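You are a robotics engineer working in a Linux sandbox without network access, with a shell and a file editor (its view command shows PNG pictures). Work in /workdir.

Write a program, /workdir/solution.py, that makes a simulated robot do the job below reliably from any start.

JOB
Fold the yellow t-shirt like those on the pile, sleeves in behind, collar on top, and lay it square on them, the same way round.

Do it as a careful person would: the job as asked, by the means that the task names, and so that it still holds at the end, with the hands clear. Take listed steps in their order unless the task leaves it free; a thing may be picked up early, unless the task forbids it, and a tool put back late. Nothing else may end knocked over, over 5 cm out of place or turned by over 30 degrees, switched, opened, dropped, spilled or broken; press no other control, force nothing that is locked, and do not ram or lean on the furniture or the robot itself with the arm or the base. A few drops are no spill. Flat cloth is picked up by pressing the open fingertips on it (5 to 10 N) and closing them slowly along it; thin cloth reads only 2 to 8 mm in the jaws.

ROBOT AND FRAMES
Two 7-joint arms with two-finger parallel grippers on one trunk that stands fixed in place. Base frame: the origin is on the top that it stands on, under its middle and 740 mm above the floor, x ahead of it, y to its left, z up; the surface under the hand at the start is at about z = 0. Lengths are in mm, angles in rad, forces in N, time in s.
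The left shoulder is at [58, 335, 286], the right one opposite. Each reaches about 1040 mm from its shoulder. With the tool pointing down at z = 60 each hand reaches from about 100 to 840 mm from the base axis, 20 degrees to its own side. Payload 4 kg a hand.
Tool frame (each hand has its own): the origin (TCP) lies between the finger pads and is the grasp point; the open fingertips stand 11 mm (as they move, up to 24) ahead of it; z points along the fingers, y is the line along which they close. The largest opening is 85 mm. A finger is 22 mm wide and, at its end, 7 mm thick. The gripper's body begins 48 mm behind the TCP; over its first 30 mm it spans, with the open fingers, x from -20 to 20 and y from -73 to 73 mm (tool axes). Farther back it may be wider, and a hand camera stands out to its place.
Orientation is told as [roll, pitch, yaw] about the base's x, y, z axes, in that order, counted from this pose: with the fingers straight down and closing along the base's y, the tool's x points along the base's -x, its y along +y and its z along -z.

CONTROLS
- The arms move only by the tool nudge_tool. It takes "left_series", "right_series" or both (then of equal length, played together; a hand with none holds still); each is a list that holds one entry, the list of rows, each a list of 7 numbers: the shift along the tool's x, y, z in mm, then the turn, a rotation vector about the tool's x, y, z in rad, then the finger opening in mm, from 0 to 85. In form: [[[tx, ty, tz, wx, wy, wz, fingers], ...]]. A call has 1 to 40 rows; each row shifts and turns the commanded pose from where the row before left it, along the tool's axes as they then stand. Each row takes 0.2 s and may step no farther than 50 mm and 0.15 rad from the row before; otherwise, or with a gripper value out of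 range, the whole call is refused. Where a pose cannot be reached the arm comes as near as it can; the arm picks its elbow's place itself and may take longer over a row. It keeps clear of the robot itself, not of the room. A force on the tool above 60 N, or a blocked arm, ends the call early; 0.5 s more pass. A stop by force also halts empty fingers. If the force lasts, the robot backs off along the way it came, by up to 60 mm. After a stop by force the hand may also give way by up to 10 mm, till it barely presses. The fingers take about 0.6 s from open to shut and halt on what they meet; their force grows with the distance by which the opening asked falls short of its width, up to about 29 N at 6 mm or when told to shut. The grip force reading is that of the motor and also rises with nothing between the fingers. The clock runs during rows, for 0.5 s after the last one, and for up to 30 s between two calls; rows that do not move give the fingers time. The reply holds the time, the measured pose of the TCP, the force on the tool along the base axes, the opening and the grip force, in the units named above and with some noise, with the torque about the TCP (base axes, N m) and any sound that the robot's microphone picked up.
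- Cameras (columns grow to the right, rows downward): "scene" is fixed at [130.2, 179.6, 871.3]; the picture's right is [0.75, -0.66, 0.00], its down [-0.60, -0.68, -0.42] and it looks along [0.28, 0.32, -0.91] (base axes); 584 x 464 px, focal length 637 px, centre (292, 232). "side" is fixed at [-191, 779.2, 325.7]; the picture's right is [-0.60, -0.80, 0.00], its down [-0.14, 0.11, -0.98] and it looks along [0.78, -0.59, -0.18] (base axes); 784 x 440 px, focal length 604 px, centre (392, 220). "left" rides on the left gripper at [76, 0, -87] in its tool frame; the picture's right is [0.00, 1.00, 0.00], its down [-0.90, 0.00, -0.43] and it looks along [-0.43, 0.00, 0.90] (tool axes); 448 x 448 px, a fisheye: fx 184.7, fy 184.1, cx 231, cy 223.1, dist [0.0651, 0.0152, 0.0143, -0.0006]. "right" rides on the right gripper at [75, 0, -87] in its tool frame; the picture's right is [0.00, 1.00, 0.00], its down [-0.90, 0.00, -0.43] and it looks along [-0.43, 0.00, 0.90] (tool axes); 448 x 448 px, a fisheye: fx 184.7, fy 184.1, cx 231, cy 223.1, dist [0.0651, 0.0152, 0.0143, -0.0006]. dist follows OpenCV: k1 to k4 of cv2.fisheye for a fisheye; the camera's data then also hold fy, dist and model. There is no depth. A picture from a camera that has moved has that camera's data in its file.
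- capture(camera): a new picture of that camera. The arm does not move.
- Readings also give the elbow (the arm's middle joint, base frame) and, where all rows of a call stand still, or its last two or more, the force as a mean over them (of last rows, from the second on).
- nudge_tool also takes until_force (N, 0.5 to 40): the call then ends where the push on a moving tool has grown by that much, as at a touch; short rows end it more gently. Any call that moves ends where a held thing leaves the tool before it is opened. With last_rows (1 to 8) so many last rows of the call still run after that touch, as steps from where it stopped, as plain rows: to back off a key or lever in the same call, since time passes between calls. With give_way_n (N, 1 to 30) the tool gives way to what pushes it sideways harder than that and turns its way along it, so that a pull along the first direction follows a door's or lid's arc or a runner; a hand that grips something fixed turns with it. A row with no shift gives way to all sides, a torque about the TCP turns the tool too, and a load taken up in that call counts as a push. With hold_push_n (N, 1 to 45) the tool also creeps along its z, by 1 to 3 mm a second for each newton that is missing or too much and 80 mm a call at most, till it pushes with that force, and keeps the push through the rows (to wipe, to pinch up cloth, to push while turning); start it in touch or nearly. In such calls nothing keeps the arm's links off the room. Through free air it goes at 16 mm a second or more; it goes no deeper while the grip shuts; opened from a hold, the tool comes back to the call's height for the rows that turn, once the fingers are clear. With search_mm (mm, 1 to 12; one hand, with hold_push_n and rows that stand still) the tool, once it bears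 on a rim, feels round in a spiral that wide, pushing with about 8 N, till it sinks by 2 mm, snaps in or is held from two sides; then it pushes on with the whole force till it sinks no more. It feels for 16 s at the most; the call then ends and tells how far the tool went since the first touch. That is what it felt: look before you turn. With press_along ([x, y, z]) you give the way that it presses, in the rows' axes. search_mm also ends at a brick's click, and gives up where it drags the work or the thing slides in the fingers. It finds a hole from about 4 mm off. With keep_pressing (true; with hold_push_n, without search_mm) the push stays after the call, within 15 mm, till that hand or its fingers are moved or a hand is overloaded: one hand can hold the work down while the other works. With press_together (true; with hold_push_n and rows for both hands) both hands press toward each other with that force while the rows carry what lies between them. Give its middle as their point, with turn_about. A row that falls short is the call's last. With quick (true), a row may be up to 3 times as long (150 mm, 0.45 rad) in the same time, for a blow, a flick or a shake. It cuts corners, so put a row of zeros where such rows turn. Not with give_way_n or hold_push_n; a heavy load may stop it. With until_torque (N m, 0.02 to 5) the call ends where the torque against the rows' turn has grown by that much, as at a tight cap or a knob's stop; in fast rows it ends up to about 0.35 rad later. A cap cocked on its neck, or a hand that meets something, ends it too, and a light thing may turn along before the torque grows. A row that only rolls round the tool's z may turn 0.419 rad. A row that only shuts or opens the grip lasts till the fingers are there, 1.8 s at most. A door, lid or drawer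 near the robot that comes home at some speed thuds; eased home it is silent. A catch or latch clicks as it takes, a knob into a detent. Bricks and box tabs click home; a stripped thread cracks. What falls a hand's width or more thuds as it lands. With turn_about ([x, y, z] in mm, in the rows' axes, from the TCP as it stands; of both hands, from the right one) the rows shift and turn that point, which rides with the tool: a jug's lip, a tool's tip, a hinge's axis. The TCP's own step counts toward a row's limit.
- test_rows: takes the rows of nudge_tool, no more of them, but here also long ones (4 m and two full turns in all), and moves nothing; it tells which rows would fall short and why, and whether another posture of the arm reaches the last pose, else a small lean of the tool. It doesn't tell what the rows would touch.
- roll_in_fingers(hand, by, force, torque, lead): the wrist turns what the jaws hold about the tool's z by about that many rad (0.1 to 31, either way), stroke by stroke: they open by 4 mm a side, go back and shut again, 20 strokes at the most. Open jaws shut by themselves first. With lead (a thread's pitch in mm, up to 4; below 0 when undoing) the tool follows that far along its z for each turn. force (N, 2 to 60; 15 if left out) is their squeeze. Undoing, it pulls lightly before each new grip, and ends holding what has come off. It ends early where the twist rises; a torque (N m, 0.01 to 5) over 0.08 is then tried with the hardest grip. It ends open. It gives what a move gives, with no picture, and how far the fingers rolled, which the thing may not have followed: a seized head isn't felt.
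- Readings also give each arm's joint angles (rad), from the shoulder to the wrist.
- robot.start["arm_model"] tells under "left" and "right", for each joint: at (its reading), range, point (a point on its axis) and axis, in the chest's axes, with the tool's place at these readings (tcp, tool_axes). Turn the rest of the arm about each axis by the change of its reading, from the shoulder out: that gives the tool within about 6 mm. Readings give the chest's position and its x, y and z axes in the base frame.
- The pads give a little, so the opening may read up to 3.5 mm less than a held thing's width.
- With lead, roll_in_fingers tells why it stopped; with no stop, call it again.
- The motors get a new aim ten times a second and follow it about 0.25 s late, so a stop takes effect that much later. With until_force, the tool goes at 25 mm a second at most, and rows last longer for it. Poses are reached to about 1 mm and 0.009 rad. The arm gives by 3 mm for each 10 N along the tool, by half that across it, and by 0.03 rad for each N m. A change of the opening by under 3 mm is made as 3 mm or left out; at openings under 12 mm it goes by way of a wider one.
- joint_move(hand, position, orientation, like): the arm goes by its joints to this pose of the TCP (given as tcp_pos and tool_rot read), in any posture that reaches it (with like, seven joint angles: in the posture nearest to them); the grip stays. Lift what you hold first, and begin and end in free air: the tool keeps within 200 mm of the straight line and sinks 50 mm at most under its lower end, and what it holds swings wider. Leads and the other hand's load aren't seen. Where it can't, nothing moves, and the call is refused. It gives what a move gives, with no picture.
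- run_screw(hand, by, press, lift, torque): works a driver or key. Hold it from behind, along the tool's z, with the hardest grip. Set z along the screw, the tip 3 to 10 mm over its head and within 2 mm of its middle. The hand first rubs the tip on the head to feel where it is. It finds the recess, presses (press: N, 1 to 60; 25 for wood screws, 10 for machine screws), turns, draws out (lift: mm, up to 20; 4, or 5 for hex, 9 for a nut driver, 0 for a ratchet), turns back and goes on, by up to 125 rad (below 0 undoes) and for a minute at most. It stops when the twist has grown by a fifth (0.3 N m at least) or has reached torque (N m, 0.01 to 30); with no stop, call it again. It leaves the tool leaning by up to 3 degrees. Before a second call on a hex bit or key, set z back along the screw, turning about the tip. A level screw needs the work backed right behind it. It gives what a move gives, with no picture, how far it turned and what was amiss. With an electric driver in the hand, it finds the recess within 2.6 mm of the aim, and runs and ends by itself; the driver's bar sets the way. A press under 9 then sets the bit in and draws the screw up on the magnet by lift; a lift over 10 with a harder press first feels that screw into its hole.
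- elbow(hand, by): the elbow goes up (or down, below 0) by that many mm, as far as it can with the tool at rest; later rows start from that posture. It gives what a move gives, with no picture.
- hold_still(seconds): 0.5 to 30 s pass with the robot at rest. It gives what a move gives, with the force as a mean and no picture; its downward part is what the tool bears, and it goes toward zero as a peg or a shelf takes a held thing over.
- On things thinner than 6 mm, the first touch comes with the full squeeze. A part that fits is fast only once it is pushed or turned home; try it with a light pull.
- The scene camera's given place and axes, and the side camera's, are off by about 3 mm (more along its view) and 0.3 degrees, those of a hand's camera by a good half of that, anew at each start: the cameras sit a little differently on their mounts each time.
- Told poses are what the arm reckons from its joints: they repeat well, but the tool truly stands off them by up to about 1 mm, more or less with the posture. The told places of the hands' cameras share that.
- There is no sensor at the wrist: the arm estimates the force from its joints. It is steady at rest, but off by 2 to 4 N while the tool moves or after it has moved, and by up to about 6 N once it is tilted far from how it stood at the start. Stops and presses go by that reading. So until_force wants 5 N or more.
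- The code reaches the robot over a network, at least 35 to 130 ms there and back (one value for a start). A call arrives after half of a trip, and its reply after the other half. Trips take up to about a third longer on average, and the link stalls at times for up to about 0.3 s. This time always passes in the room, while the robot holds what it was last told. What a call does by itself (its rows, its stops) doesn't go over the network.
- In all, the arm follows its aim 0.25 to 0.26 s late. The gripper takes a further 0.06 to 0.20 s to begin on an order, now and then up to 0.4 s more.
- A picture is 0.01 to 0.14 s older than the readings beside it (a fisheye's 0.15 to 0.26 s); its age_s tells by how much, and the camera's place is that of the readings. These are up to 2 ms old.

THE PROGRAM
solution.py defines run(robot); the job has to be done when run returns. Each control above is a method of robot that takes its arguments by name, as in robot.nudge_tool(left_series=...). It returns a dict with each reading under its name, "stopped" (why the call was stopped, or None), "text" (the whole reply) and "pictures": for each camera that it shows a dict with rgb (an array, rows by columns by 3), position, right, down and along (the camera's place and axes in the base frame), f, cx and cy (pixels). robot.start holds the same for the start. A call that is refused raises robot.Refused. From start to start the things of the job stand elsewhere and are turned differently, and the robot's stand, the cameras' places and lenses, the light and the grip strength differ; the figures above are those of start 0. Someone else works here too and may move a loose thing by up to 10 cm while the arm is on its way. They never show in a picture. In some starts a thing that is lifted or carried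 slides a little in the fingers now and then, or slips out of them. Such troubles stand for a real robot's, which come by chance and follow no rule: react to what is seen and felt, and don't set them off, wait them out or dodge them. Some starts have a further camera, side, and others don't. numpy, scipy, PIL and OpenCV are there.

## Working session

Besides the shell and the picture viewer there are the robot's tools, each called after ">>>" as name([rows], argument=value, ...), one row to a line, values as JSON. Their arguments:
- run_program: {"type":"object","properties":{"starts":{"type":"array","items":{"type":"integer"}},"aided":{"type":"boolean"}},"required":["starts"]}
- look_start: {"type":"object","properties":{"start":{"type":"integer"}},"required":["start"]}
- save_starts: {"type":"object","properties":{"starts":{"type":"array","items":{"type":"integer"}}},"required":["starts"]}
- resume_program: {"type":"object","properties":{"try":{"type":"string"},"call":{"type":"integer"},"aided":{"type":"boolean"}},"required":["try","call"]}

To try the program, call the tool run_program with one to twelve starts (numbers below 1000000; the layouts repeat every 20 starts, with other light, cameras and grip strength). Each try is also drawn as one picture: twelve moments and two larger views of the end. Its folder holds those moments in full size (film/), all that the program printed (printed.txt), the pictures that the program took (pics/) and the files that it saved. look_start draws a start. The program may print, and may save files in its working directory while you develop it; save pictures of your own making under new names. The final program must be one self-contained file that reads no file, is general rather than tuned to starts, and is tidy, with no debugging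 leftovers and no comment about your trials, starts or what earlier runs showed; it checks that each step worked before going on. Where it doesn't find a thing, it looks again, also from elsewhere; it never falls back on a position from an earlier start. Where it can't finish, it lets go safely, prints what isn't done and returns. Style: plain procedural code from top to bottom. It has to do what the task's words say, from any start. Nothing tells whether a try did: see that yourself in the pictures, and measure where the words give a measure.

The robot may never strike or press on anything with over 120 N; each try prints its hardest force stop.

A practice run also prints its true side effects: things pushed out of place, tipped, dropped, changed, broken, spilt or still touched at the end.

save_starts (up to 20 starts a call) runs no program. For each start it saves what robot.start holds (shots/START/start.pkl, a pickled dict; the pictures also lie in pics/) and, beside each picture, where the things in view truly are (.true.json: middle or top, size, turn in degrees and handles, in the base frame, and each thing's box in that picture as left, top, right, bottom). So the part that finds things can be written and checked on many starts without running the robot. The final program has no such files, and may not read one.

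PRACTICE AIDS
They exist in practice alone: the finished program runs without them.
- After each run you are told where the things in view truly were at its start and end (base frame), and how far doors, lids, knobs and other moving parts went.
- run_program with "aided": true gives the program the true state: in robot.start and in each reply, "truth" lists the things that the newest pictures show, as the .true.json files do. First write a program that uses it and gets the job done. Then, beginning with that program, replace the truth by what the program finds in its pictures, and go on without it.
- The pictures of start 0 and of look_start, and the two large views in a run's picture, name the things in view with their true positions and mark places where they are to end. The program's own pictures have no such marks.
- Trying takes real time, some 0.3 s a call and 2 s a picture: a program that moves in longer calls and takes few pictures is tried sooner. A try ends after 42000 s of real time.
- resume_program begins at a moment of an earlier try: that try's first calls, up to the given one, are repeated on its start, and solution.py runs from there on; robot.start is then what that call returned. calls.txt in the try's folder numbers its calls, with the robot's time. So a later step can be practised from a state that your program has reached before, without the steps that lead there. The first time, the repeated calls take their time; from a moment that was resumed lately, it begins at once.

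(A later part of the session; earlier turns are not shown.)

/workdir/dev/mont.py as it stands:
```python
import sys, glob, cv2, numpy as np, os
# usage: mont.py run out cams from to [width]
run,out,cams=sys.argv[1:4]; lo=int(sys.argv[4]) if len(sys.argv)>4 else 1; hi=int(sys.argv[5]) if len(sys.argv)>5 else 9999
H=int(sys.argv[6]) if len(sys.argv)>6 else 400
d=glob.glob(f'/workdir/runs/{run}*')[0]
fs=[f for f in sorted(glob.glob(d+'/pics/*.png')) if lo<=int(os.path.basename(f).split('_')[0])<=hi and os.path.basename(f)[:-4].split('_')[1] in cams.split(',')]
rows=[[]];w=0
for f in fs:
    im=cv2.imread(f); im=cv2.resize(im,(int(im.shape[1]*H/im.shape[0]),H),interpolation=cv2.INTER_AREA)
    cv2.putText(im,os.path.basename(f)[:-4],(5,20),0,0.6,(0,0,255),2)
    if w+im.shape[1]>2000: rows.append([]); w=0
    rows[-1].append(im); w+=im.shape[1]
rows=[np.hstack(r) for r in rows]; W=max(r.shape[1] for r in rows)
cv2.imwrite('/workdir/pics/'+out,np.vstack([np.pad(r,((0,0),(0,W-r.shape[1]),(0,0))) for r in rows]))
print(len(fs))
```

View /workdir/pics/e.png

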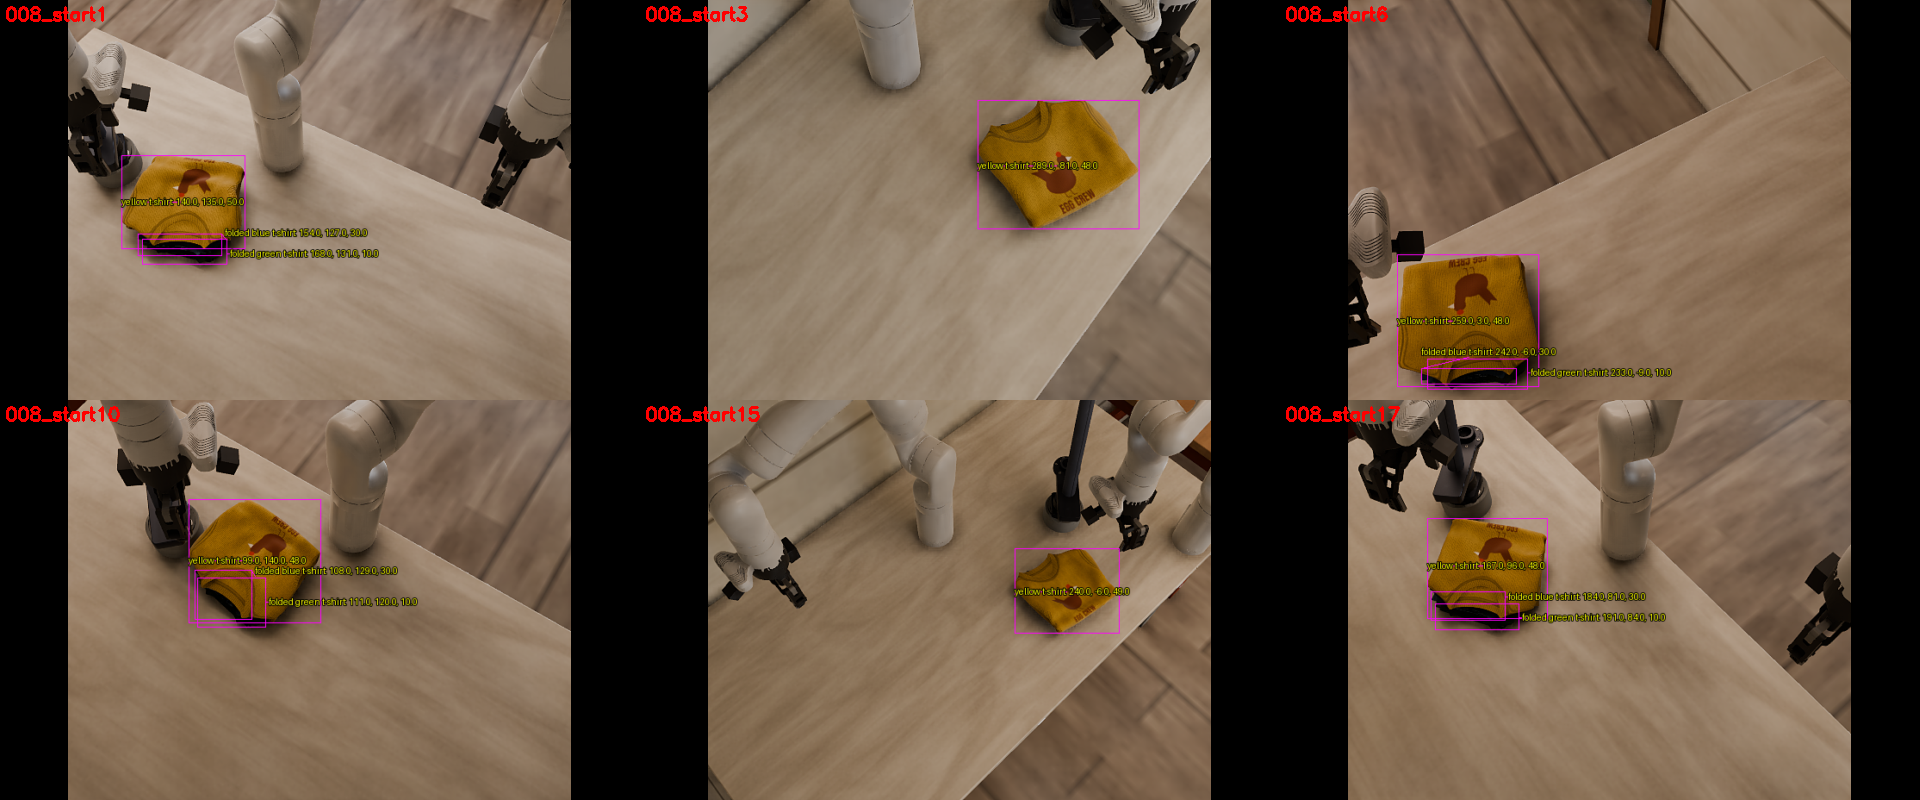

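View /workdir/pics/l.png

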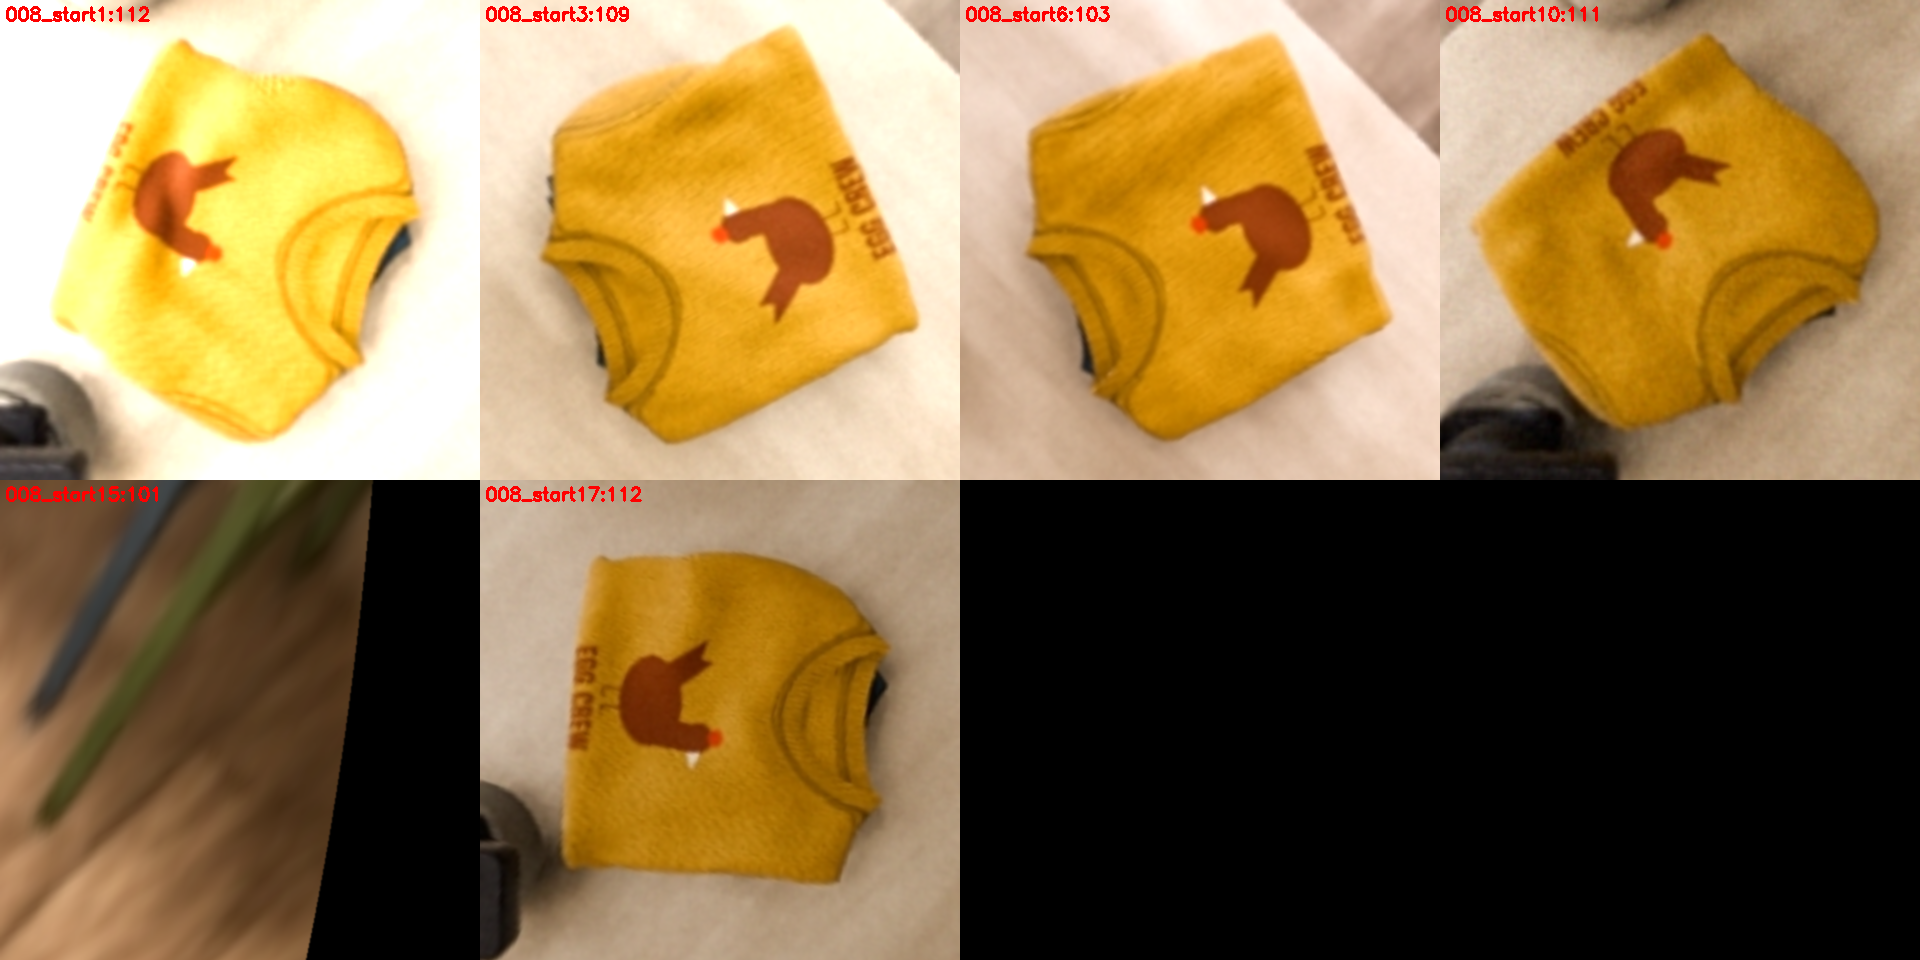

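```bash
cd /workdir; python3 dev/mont.py 008_start3 m.png side 24 110 370;  python3 dev/mont.py 008_start17 m2.png side 24 112 370
```

```text
15
15
```

View /workdir/pics/m.png

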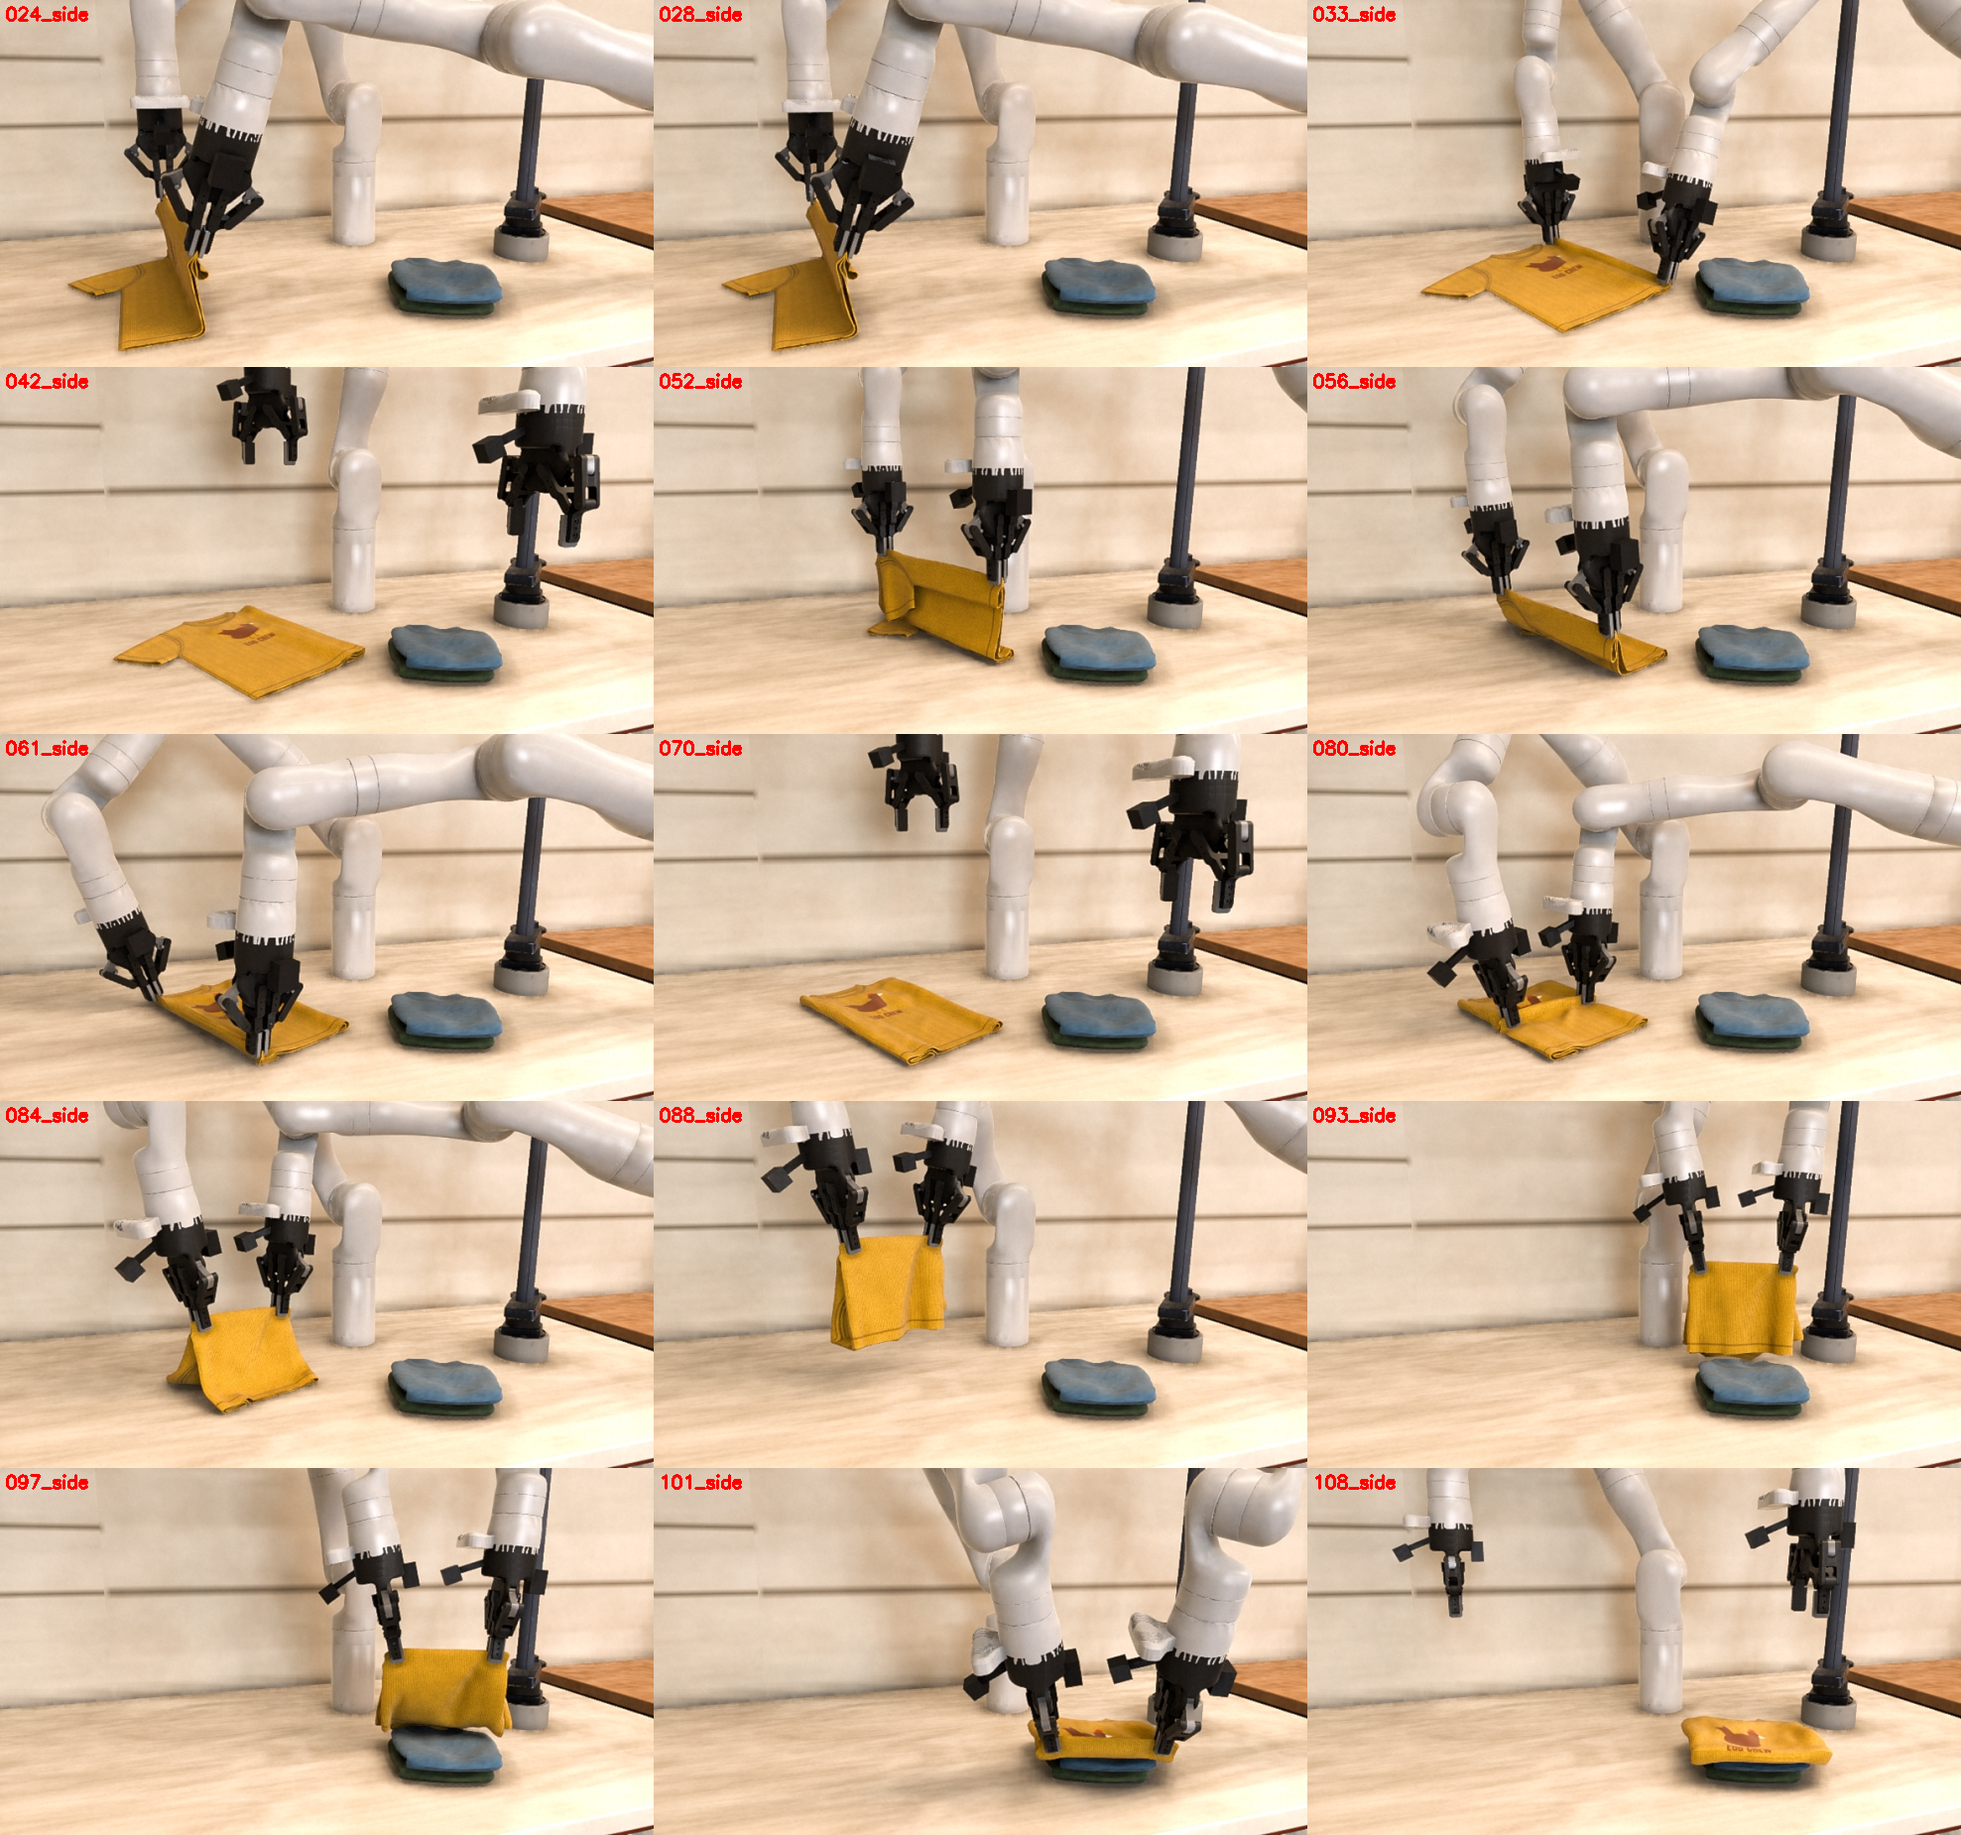

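View /workdir/pics/m2.png

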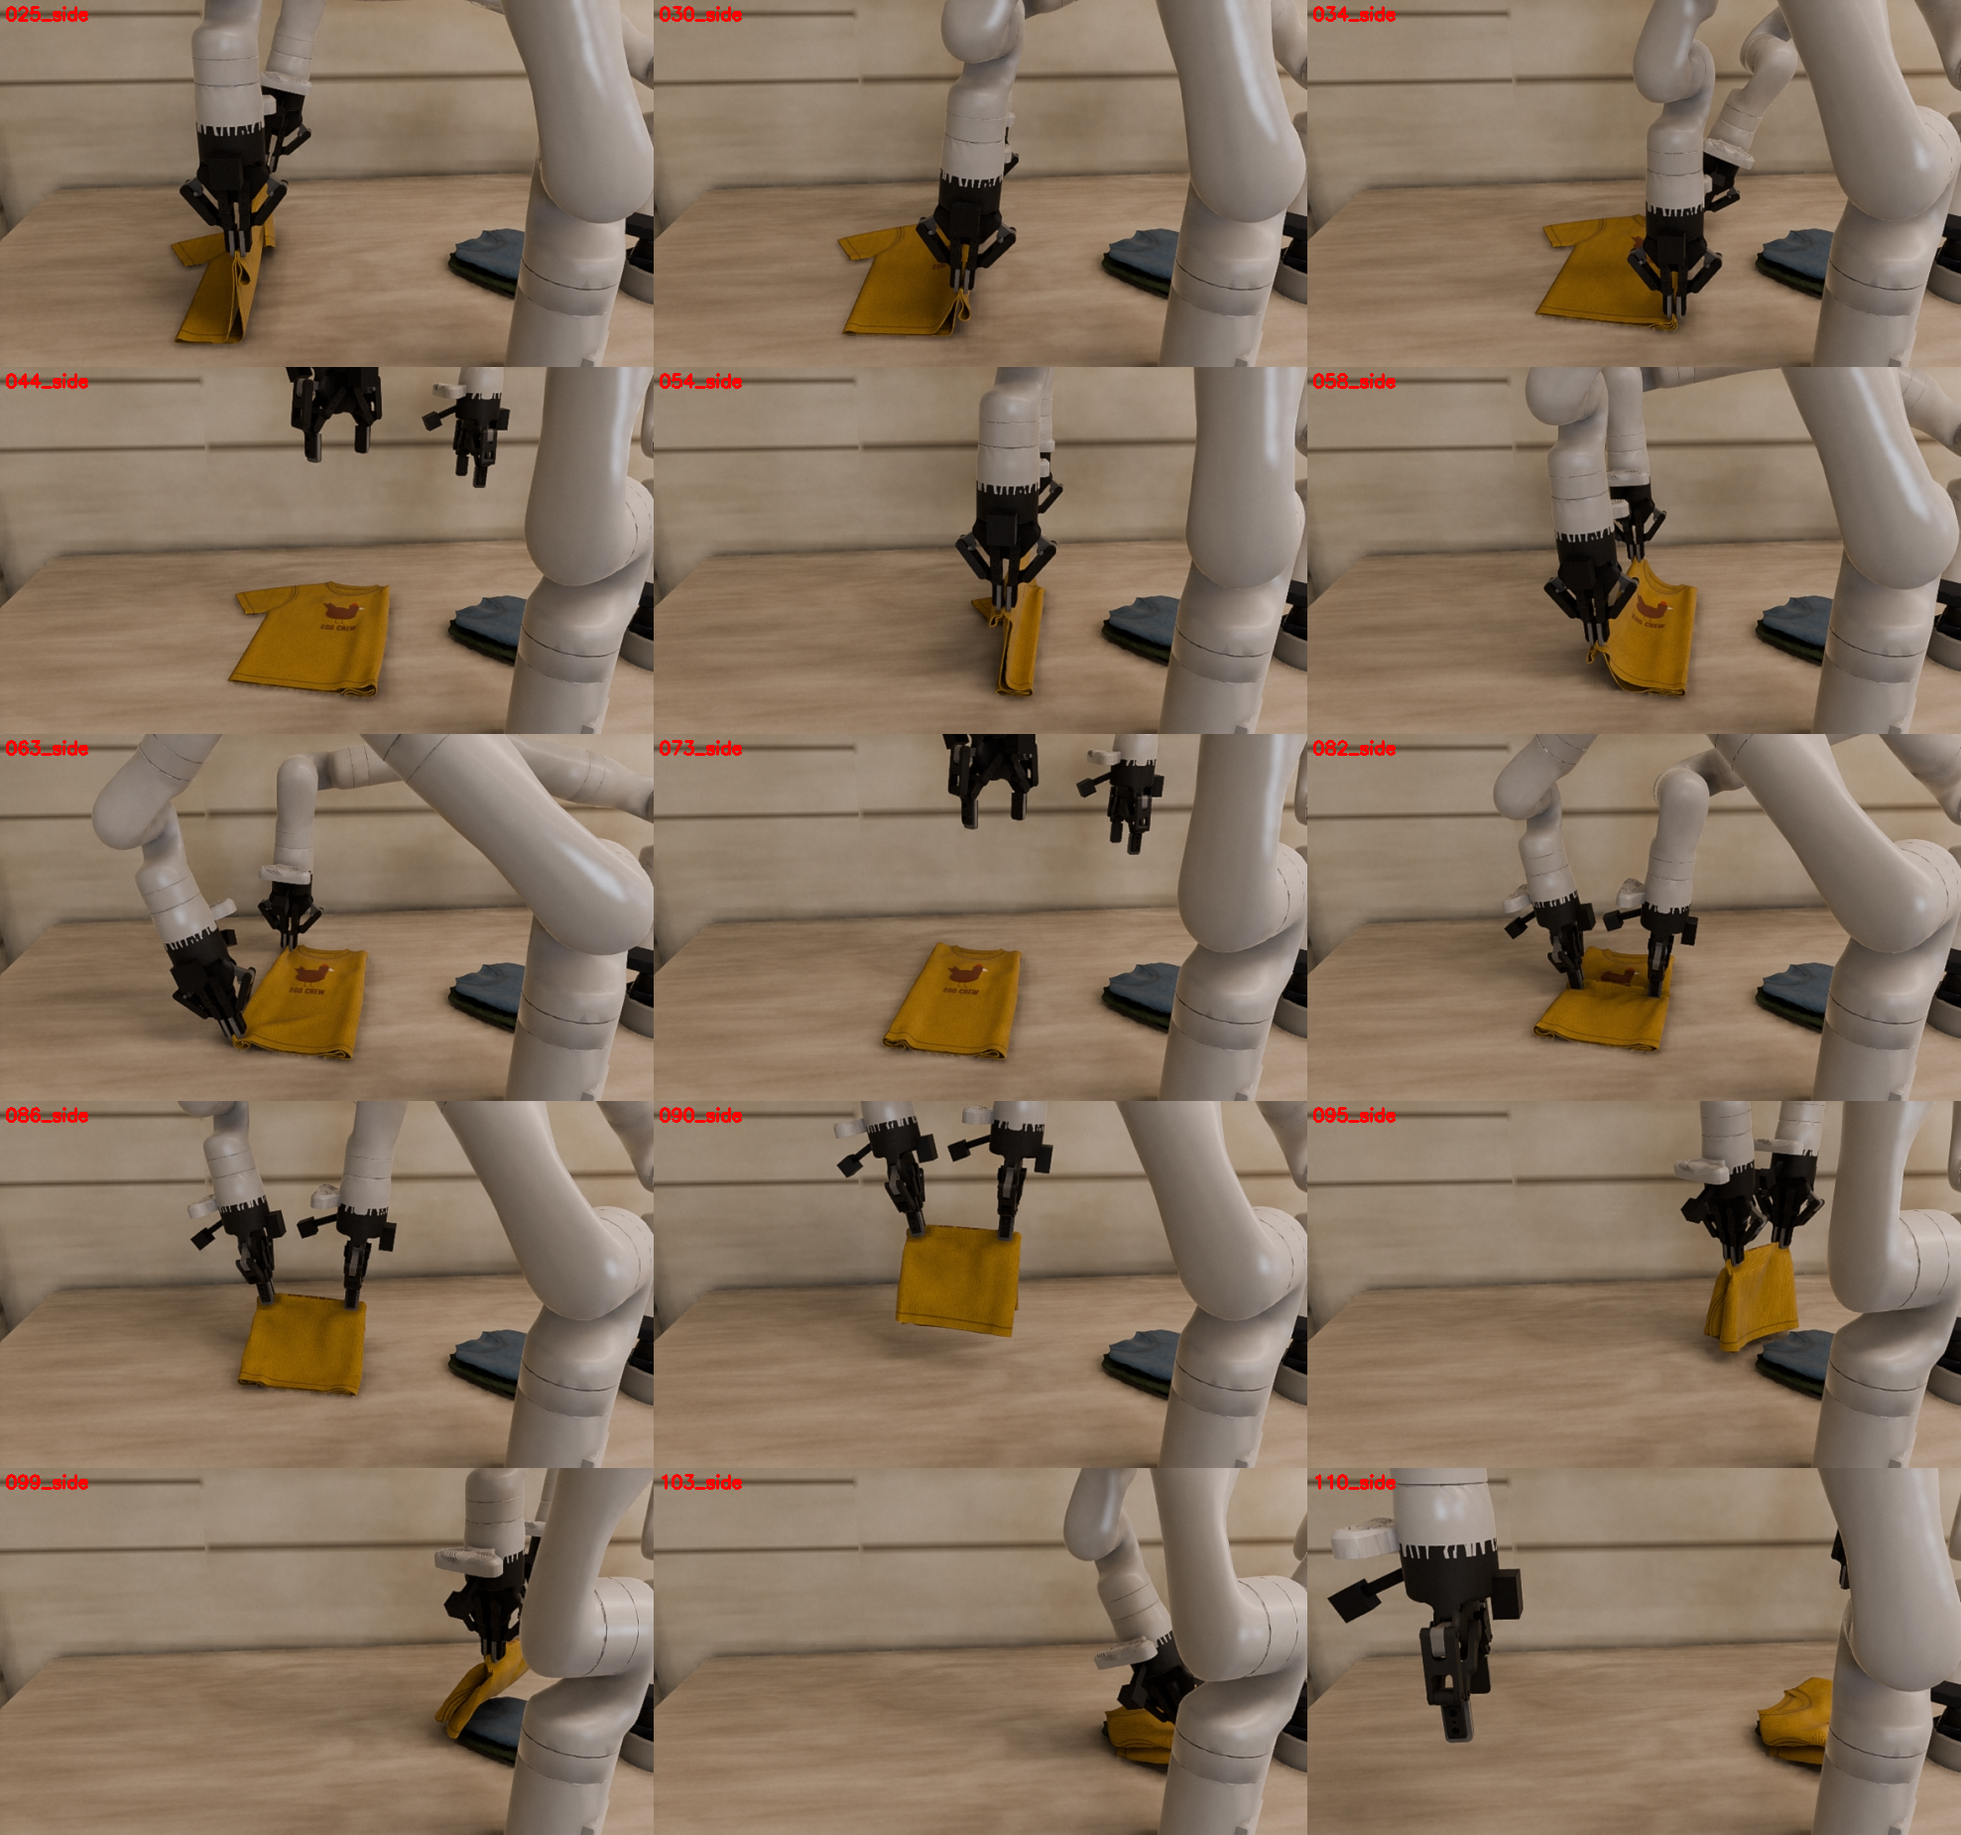

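```bash
cd /workdir; cat dev/t_pile.py; python3 dev/t_pile.py; cat dev/t_plan2.py; cat dev/vis.py; cat shots/14/pics/000_scene.true.json | head -80; nproc
```

```text
import sys; sys.path.insert(0,'/workdir/dev')
import numpy as np, cv2
from vis import load, truth
import base as b
ims=[]
for i in range(20):
    s=load(i); T=truth(i); b.read_arms(s)
    sh=T['yellow t-shirt']; p=T.get('folded blue t-shirt')
    sg=np.sign(sh['centre'][1]); A=np.array([1,sg,0])/2**.5; B=np.array([1,-sg,0])/2**.5
    near,far=('left','right') if sg>0 else ('right','left')
    ab=lambda v:np.array([np.dot(v,A),np.dot(v,B)])
    if p is None: print(i,'no pile'); continue
    c=b.flat(p['centre']); up=b.toward(np.radians(p['yaw']+90)); r=np.cross(up,b.UP)
    nb=b.flat(b.state[near]['shoulder']); fb=b.flat(b.state[far]['shoulder'])
    d=lambda q:'(%3.0f %3.0f %3.0f)'%(np.linalg.norm(q-nb),np.linalg.norm(q-fb),np.linalg.norm(q))
    print(i,'A' if sg>0 else 'B','c',np.round(ab(c)),'dir %4.0f'%np.degrees(np.arctan2(*ab(up)[::-1])),'collar',d(c+89*up),'bottom',d(c-89*up),'sides',d(c+81*r),d(c-81*r),'shirt',np.round(ab(sh['centre'])), 'bases',np.round(ab(nb)),np.round(ab(fb)))
    im=np.full((330,440,3),255,np.uint8)
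    px=lambda v:(int((ab(v)[0]+300)/3),int(330-(ab(v)[1]+450)/3))
    for q in (nb,fb,np.zeros(3)): cv2.circle(im,px(q),15,(90,90,90),-1)
    cv2.circle(im,px(nb),int(227/3),(200,200,200)); cv2.circle(im,px(fb),int(730/3),(200,200,200)); cv2.circle(im,px(fb),int(227/3),(200,200,200))
    cv2.fillPoly(im,[np.array([px(c+x*81*r+y*89*up) for x,y in((1,1),(1,-1),(-1,-1),(-1,1))])],(200,120,40)); cv2.circle(im,px(c+70*up),5,(0,0,0),-1)
    cv2.polylines(im,[np.array([px(np.array(q)) for q in sh['own_corners']])],True,(0,180,220),2); cv2.circle(im,px(np.array(sh['neck'])),4,(0,0,0),-1)
    cv2.putText(im,str(i),(5,20),0,0.7,(0,0,255),2); cv2.rectangle(im,(0,0),(439,329),(0,0,0)); ims.append(im)
while len(ims)%4: ims.append(ims[0]*0)
cv2.imwrite('/workdir/pics/lay.png',np.vstack([np.hstack(ims[i:i+4]) for i in range(0,len(ims),4)]))
0 A c [238. -30.] dir   95 collar (253 474 238) bottom ( 78 589 273) sides (194 469 162) (173 591 320) shirt [631.  53.] bases [ 276. -191.] [-191.  276.]
1 A c [201.  18.] dir   71 collar (297 455 252) bottom (163 498 184) sides (280 391 132) (183 548 278) shirt [572. -21.] bases [ 276. -191.] [-191.  276.]
2 A c [198.  28.] dir   67 collar (304 455 258) bottom (177 484 172) sides (293 381 137) (187 541 273) shirt [569. -49.] bases [ 276. -191.] [-191.  276.]
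3 B c [250. 131.] dir -112 collar (247 466 222) bottom (404 478 354) sides (366 383 238) (295 545 340) shirt [644.  56.] bases [ 276. -191.] [-191.  276.]
4 B c [182.  79.] dir  -81 collar (199 480 197) bottom (374 375 237) sides (311 360 122) (283 489 278) shirt [570.  62.] bases [ 276. -191.] [-191.  275.]
5 A c [233.  65.] dir  123 collar (343 400 232) bottom (181 552 282) sides (239 438 167) (301 520 320) shirt [608.  54.] bases [ 276. -191.] [-191.  276.]
6 B c [175. 167.] dir -113 collar (307 382 164) bottom (445 402 326) sides (427 302 223) (327 463 284) shirt [543. 123.] bases [ 276. -191.] [-191.  276.]
7 A c [173.  21.] dir   91 collar (319 398 203) bottom (160 501 187) sides (280 381  94) (215 512 255) shirt [602. -51.] bases [ 276. -191.] [-191.  276.]
8 A c [252.   0.] dir  122 collar (276 443 218) bottom (118 603 308) sides (175 491 188) (238 562 323) shirt [629.  49.] bases [ 276. -191.] [-191.  276.]
9 A c [199.   1.] dir   85 collar (289 439 225) bottom (133 527 210) sides (254 409 118) (185 549 279) shirt [598. -37.] bases [ 276. -191.] [-191.  276.]
10 A c [168. -16.] dir   97 collar (289 403 173) bottom (130 530 207) sides (250 410  91) (187 522 249) shirt [546.  17.] bases [ 276. -191.] [-191.  276.]
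11 B c [ 75. 206.] dir  -96 collar (374 301 135) bottom (522 276 307) sides (494 195 215) (407 355 252) shirt [418. 108.] bases [ 276. -191.] [-191.  276.]
12 A c [203.  52.] dir  121 collar (340 378 203) bottom (168 533 250) sides (246 419 134) (284 498 288) shirt [593. -20.] bases [ 276. -191.] [-191.  276.]
13 B c [136. 217.] dir  -93 collar (350 355 184) bottom (515 333 337) sides (467 252 228) (408 413 304) shirt [517. 129.] bases [ 276. -191.] [-191.  276.]
14 no pile
15 B c [165. 151.] dir  -99 collar (283 403 164) bottom (441 372 299) sides (403 298 185) (331 457 282) shirt [545. 101.] bases [ 276. -191.] [-191.  276.]
16 A c [187.  13.] dir   71 collar (294 444 236) bottom (168 492 173) sides (284 383 117) (178 538 264) shirt [586. -87.] bases [ 276. -191.] [-191.  276.]
17 A c [188.  72.] dir   54 collar (337 451 280) bottom (237 428 136) sides (346 350 171) (216 511 255) shirt [575.   6.] bases [ 276. -191.] [-191.  276.]
18 B c [222. 130.] dir  -68 collar (240 501 260) bottom (413 385 284) sides (318 381 178) (352 501 338) shirt [641. 144.] bases [ 276. -191.] [-191.  276.]
19 A c [257.  24.] dir   74 collar (301 501 302) bottom (136 542 241) sides (256 436 185) (202 593 335) shirt [621. -10.] bases [ 276. -191.] [-191.  276.]
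import sys; sys.path.insert(0,'/workdir/dev')
import numpy as np
from vis import load, truth
src=open('/workdir/dev/base.py').read()+open('/workdir/dev/steps.py').read()
exec(src)
for i in range(20):
    s=load(i); read_arms(s); T=truth(i)
    pictures=[s['pictures'][n] for n in ('scene','left','right')]
    sh=T['yellow t-shirt']; c=flat(sh['centre']); sign=np.sign(c[1])
    state["near"], state["far"] = HANDS if sign > 0 else HANDS[::-1]
    state["along"], state["across"] = unit((1, sign, 0)), unit((1, -sign, 0)); state['table']=(-237,325)
    up=unit(flat(sh['neck'])-c); right=np.cross(up,UP)
    poly=np.array([(133,-178),(133,25),(170,8),(213,80),(133,132),(47,174),(0,162)]); poly=np.vstack([poly,poly[::-1]*(-1,1)]).astype(np.int32)
    g=np.zeros((500,500),np.uint8); cv2.fillPoly(g,[poly+250],1); yy,xx=np.nonzero(g[::2,::2]); x=xx*2-250.; y=yy*2-250.
    shirt=dict(middle=c,up=up,right=right,hem=-178,neck=162,half=133,span=213,x=x,y=y)
    p=T.get('folded blue t-shirt') or dict(centre=[100,145,30],yaw=110)
    pu=toward(np.radians(p['yaw']+90)); pile=dict(middle=flat(p['centre']),up=pu,right=np.cross(pu,UP),width=152,length=164)
    print(i,'A' if sign>0 else 'B',end=' '); plan_first_fold(shirt,pile,164)
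import numpy as np, cv2, pickle, json, glob
def project(pic, P):
    P=np.asarray(P,float)
    d=P-np.asarray(pic['position'],float)
    x=d@np.asarray(pic['right'],float); y=d@np.asarray(pic['down'],float); z=d@np.asarray(pic['along'],float)
    if pic.get('model')=='fisheye':
        r=np.hypot(x,y); th=np.arctan2(r,z); k=pic['dist']
        td=th*(1+k[0]*th**2+k[1]*th**4+k[2]*th**6+k[3]*th**8)
        s=td/np.maximum(r,1e-9)
        u=pic['cx']+pic['f']*x*s; v=pic['cy']+pic.get('fy',pic['f'])*y*s
        ok=th<1.3
    else:
        ok=z>1
        zz=np.where(ok,z,1)
        u=pic['cx']+pic['f']*x/zz; v=pic['cy']+pic.get('fy',pic['f'])*y/zz
    return np.where(ok,u,-1e3),np.where(ok,v,-1e3)
def ortho(pic, origin, ex, ey, w, h, mm=1.0, z=0.0):
    """image col along ex, row along ey; origin at centre"""
    a=(np.arange(w)-w/2)*mm; b=(np.arange(h)-h/2)*mm
    A,B=np.meshgrid(a,b)
    P=np.zeros((h,w,3)); P[...,0]=origin[0]+A*ex[0]+B*ey[0]; P[...,1]=origin[1]+A*ex[1]+B*ey[1]; P[...,2]=z
    u,v=project(pic,P)
    return cv2.remap(pic['rgb'],u.astype(np.float32),v.astype(np.float32),cv2.INTER_LINEAR)
def load(i):
    return pickle.load(open(f'/workdir/shots/{i}/start.pkl','rb'))
def truth(i):
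    T={}
    for f in glob.glob(f'/workdir/shots/{i}/pics/*.true.json'):
        for t in json.load(open(f))['things']: T[t['name']]=t
    return T
def loadpic(png):
    p=json.load(open(png[:-4]+'.json'))
    p['rgb']=cv2.imread(png)[:,:,::-1].copy()
    return p
{"time_s": 0.0, "things": [{"name": "yellow t-shirt", "centre": [303.0, -176.0, 2.0], "corners": [[371.0, 40.0, 4.0], [109.0, -58.0, 3.0], [354.0, -397.0, 3.0], [529.0, -178.0, 2.0]], "top_z": 9.0, "own_corners": [[529.0, -178.0, 2.0], [371.0, 40.0, 4.0], [109.0, -58.0, 3.0], [354.0, -397.0, 3.0]], "lies_open": 1.0, "neck": [172.0, -270.0, 2.0], "box": [178, 201, 438, 462]}]}2
```

```bash
cd /workdir; for s in 1 6 10 15 17; do echo == $s; grep -E "^(body|strip|plan|pile|# LOOK|# END|# on pile)|!!" runs/008_start$s/printed.txt | sed 's/np.float64//g; s/array//g' | cut -c1-260; done
```

```text
== 1
pile {'middle': ([153.42927613, 128.73096546,   0.        ]), 'up': ([ 0.90209594, -0.43153553,  0.        ]), 'right': ([-0.43153553, -0.90209594,  0.        ]), 'width': (151.55905976852267), 'length': (164.61315301291918), 'dent': (7.379024371946116)}
plan: margin 22 turn -25 spot 412 102 | shift 6 141 fit 18 pull 19 sway 13
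plan: margin 22 turn -25 spot 412 99 | shift 0 0 fit 17 pull 19 sway 13
    !! right hand out of reach, approached as far as the arm can: row 8 (row 8: joint 4 at its end (1 is at the shoulder); short by 10.0 mm and 0.017 rad)
    !! right hand out of reach, approached as far as the arm can: row 1 (row 1: joint 4 at its end (1 is at the shoulder); short by 15.0 mm and 0.035 rad)
# LOOK1 [{'centre': [445.0, 253.0, 4.0], 'top_z': 19.0, 'own_corners': [[448.0, 466.0, 2.0], [307.0, 379.0, 1.0], [507.0, 183.0, 1.0], [650.0, 272.0, 3.0]], 'neck': [506.0, 104.0, 2.0]}]
body {'middle': ([358.47488489, 413.01020588,  -0.        ]), 'up': ([ 0.51295496, -0.85841552,  0.        ]), 'right': ([-0.85841552, -0.51295496,  0.        ]), 'half': (105.7526879621229), 'hem': 0.0, 'taper': (0.19962900379607748)}
# LOOK2 [{'centre': [468.0, 265.0, 6.0], 'top_z': 23.0, 'own_corners': [[417.0, 447.0, 2.0], [325.0, 386.0, 1.0], [526.0, 194.0, 1.0], [495.0, 182.0, 5.0]], 'neck': [554.0, 132.0, 2.0]}]
strip {'middle': ([379.79068113, 418.8110408 ,  -0.        ]), 'up': ([ 0.51573838, -0.85674613,  0.        ]), 'right': ([-0.85674613, -0.51573838,  0.        ]), 'half': (88.91938344482782), 'hem': 0.0, 'taper': (0.8366981745626019)}
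# on pile [{'centre': [140.0, 136.0, 49.0], 'top_z': 72.0, 'own_corners': [[235.0, 173.0, 53.0], [171.0, 20.0, 49.0], [183.0, 72.0, 49.0], [187.0, 142.0, 46.0]], 'neck': [225.0, 111.0, 47.0]}]
# END [{'centre': [140.0, 135.0, 50.0], 'top_z': 73.0, 'own_corners': [[236.0, 169.0, 52.0], [170.0, 18.0, 49.0], [182.0, 69.0, 49.0], [188.0, 139.0, 45.0]], 'neck': [224.0, 107.0, 45.0]}]
== 6
pile {'middle': ([246.27982871,  -2.41597476,  -0.        ]), 'up': ([-0.91843667, -0.39556805,  0.        ]), 'right': ([-0.39556805,  0.91843667,  0.        ]), 'width': (150.63092689084047), 'length': (162.28436652121079), 'dent': (7.242117605911503)}
plan: margin 27 turn 15 spot 417 92 | shift 0 0 fit 19 pull 13 sway 36
# LOOK1 [{'centre': [429.0, -285.0, 5.0], 'top_z': 18.0, 'own_corners': [[609.0, -172.0, 11.0], [457.0, -98.0, 1.0], [363.0, -326.0, 1.0], [556.0, -446.0, 4.0]], 'neck': [340.0, -417.0, 2.0]}]
body {'middle': ([ 515.49990027, -126.20075543,   -0.        ]), 'up': ([-0.45537825, -0.89029807,  0.        ]), 'right': ([-0.89029807,  0.45537825,  0.        ]), 'half': (107.40365108331576), 'hem': 0.0, 'taper': (1.0750584019651006)}
# LOOK2 [{'centre': [451.0, -296.0, 6.0], 'top_z': 19.0, 'own_corners': [[586.0, -161.0, 2.0], [468.0, -107.0, 2.0], [373.0, -330.0, 1.0], [391.0, -362.0, 7.0]], 'neck': [388.0, -441.0, 2.0]}]
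strip {'middle': ([ 529.52474752, -137.72970254,   -0.        ]), 'up': ([-0.44722347, -0.89442225,  0.        ]), 'right': ([-0.89442225,  0.44722347,  0.        ]), 'half': (91.80105024550477), 'hem': 0.0, 'taper': (-1.454045126090216)}
# on pile [{'centre': [259.0, 3.0, 49.0], 'top_z': 72.0, 'own_corners': [[225.0, -112.0, 40.0], [162.0, 59.0, 38.0], [191.0, 43.0, 47.0], [224.0, -10.0, 47.0]], 'neck': [180.0, -46.0, 42.0]}]
# END [{'centre': [259.0, 3.0, 48.0], 'top_z': 68.0, 'own_corners': [[225.0, -112.0, 40.0], [161.0, 59.0, 37.0], [190.0, 43.0, 47.0], [223.0, -10.0, 46.0]], 'neck': [180.0, -46.0, 42.0]}]
== 10
pile {'middle': ([106.19091574, 129.40425661,  -0.        ]), 'up': ([ 0.62755412, -0.77857294,  0.        ]), 'right': ([-0.77857294, -0.62755412,  0.        ]), 'width': (151.32240502799797), 'length': (163.53782525916546), 'dent': (5.900000044064214)}
plan: margin 24 turn 0 spot 419 93 | shift -11 91 fit 20 pull 36 sway 35
plan: margin 24 turn 0 spot 418 93 | shift 0 0 fit 20 pull 36 sway 35
# LOOK1 [{'centre': [445.0, 259.0, 4.0], 'top_z': 19.0, 'own_corners': [[459.0, 472.0, 6.0], [315.0, 393.0, 1.0], [498.0, 190.0, 1.0], [651.0, 269.0, 3.0]], 'neck': [500.0, 109.0, 2.0]}]
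body {'middle': ([371.52927322, 419.82185632,  -0.        ]), 'up': ([ 0.44930227, -0.8933798 ,  0.        ]), 'right': ([-0.8933798 , -0.44930227,  0.        ]), 'half': (106.00488269713807), 'hem': 0.0, 'taper': (2.4069070972540967)}
# LOOK2 [{'centre': [468.0, 271.0, 6.0], 'top_z': 20.0, 'own_corners': [[441.0, 462.0, 2.0], [330.0, 399.0, 2.0], [510.0, 196.0, 1.0], [488.0, 183.0, 6.0]], 'neck': [547.0, 134.0, 2.0]}]
strip {'middle': ([390.5541417, 425.9276189,  -0.       ]), 'up': ([ 0.44945946, -0.89330073,  0.        ]), 'right': ([-0.89330073, -0.44945946,  0.        ]), 'half': (92.05786144616135), 'hem': 0.0, 'taper': (-1.7483766364255657)}
# on pile [{'centre': [98.0, 142.0, 48.0], 'top_z': 72.0, 'own_corners': [[219.0, 147.0, 30.0], [83.0, 34.0, 50.0], [78.0, 52.0, 53.0], [136.0, 119.0, 45.0]], 'neck': [165.0, 81.0, 43.0]}]
# END [{'centre': [99.0, 140.0, 48.0], 'top_z': 69.0, 'own_corners': [[219.0, 144.0, 30.0], [82.0, 32.0, 50.0], [78.0, 50.0, 53.0], [136.0, 116.0, 45.0]], 'neck': [165.0, 77.0, 42.0]}]
== 15
pile {'middle': ([225.51062033,  -8.91527197,  -0.        ]), 'up': ([-0.80286973, -0.59615451,  0.        ]), 'right': ([-0.59615451,  0.80286973,  0.        ]), 'width': (148.84824628290997), 'length': (161.02183341893084), 'dent': (5.981498435059777)}
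plan: margin 27 turn 15 spot 417 92 | shift 0 0 fit 14 pull 9 sway 14
# LOOK1 [{'centre': [427.0, -285.0, 5.0], 'top_z': 18.0, 'own_corners': [[611.0, -175.0, 7.0], [462.0, -101.0, 1.0], [392.0, -365.0, 1.0], [554.0, -449.0, 3.0]], 'neck': [335.0, -416.0, 2.0]}]
body {'middle': ([ 514.12778441, -127.41096881,   -0.        ]), 'up': ([-0.47164913, -0.88178631,  0.        ]), 'right': ([-0.88178631,  0.47164913,  0.        ]), 'half': (107.15054224018007), 'hem': 0.0, 'taper': (2.1046130272606796)}
# LOOK2 [{'centre': [448.0, -296.0, 7.0], 'top_z': 21.0, 'own_corners': [[577.0, -158.0, 2.0], [476.0, -110.0, 2.0], [401.0, -366.0, 1.0], [379.0, -355.0, 7.0]], 'neck': [385.0, -441.0, 2.0]}]
strip {'middle': ([ 528.60103458, -138.17249376,   -0.        ]), 'up': ([-0.4771003 , -0.87884885,  0.        ]), 'right': ([-0.87884885,  0.4771003 ,  0.        ]), 'half': (88.45855946036292), 'hem': 0.0, 'taper': (1.0136995909053907)}
# on pile [{'centre': [240.0, -6.0, 49.0], 'top_z': 71.0, 'own_corners': [[220.0, -110.0, 45.0], [135.0, 26.0, 49.0], [171.0, -2.0, 47.0], [207.0, -25.0, 45.0]], 'neck': [177.0, -73.0, 42.0]}]
# END [{'centre': [240.0, -6.0, 49.0], 'top_z': 72.0, 'own_corners': [[220.0, -111.0, 45.0], [134.0, 26.0, 49.0], [171.0, -2.0, 46.0], [207.0, -25.0, 45.0]], 'neck': [176.0, -74.0, 42.0]}]
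== 17
pile {'middle': ([183.99106234,  84.76445596,   0.        ]), 'up': ([ 0.98858642, -0.15065487,  0.        ]), 'right': ([-0.15065487, -0.98858642,  0.        ]), 'width': (149.30883410130375), 'length': (162.45854054832137), 'dent': (6.570614222147185)}
plan: margin 25 turn -10 spot 413 102 | shift 0 102 fit 22 pull 54 sway 33
plan: margin 25 turn -10 spot 412 102 | shift 0 0 fit 23 pull 54 sway 32
# LOOK1 [{'centre': [446.0, 247.0, 4.0], 'top_z': 21.0, 'own_corners': [[456.0, 460.0, 2.0], [308.0, 379.0, 2.0], [504.0, 185.0, 1.0], [651.0, 260.0, 3.0]], 'neck': [502.0, 96.0, 2.0]}]
body {'middle': ([365.7778375 , 404.08929611,  -0.        ]), 'up': ([ 0.48031348, -0.87709689,  0.        ]), 'right': ([-0.87709689, -0.48031348,  0.        ]), 'half': (104.44968117217417), 'hem': 0.0, 'taper': (0.9489402552503768)}
# LOOK2 [{'centre': [472.0, 259.0, 6.0], 'top_z': 22.0, 'own_corners': [[427.0, 440.0, 2.0], [329.0, 384.0, 2.0], [527.0, 198.0, 1.0], [493.0, 171.0, 6.0]], 'neck': [554.0, 123.0, 2.0]}]
strip {'middle': ([385.59076598, 407.86298818,  -0.        ]), 'up': ([ 0.50295825, -0.86431071,  0.        ]), 'right': ([-0.86431071, -0.50295825,  0.        ]), 'half': (86.98038697746), 'hem': 0.0, 'taper': (0.49042956374345675)}
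    !! right hand out of reach, approached as far as the arm can: row 9 (row 9: the arm would meet the robot's body; short by 12.0 mm and 0.052 rad)
# on pile [{'centre': [166.0, 96.0, 49.0], 'top_z': 74.0, 'own_corners': [[230.0, 174.0, 12.0], [240.0, 18.0, 53.0], [208.0, 44.0, 47.0], [204.0, 96.0, 46.0]], 'neck': [259.0, 92.0, 42.0]}]
    !! right hand out of reach, approached as far as the arm can: row 4 (row 4: the arm would meet the robot's body; short by 12.0 mm and 0.0 rad)
# END [{'centre': [167.0, 96.0, 48.0], 'top_z': 74.0, 'own_corners': [[233.0, 173.0, 12.0], [240.0, 17.0, 53.0], [209.0, 43.0, 47.0], [206.0, 95.0, 46.0]], 'neck': [261.0, 89.0, 42.0]}]
```

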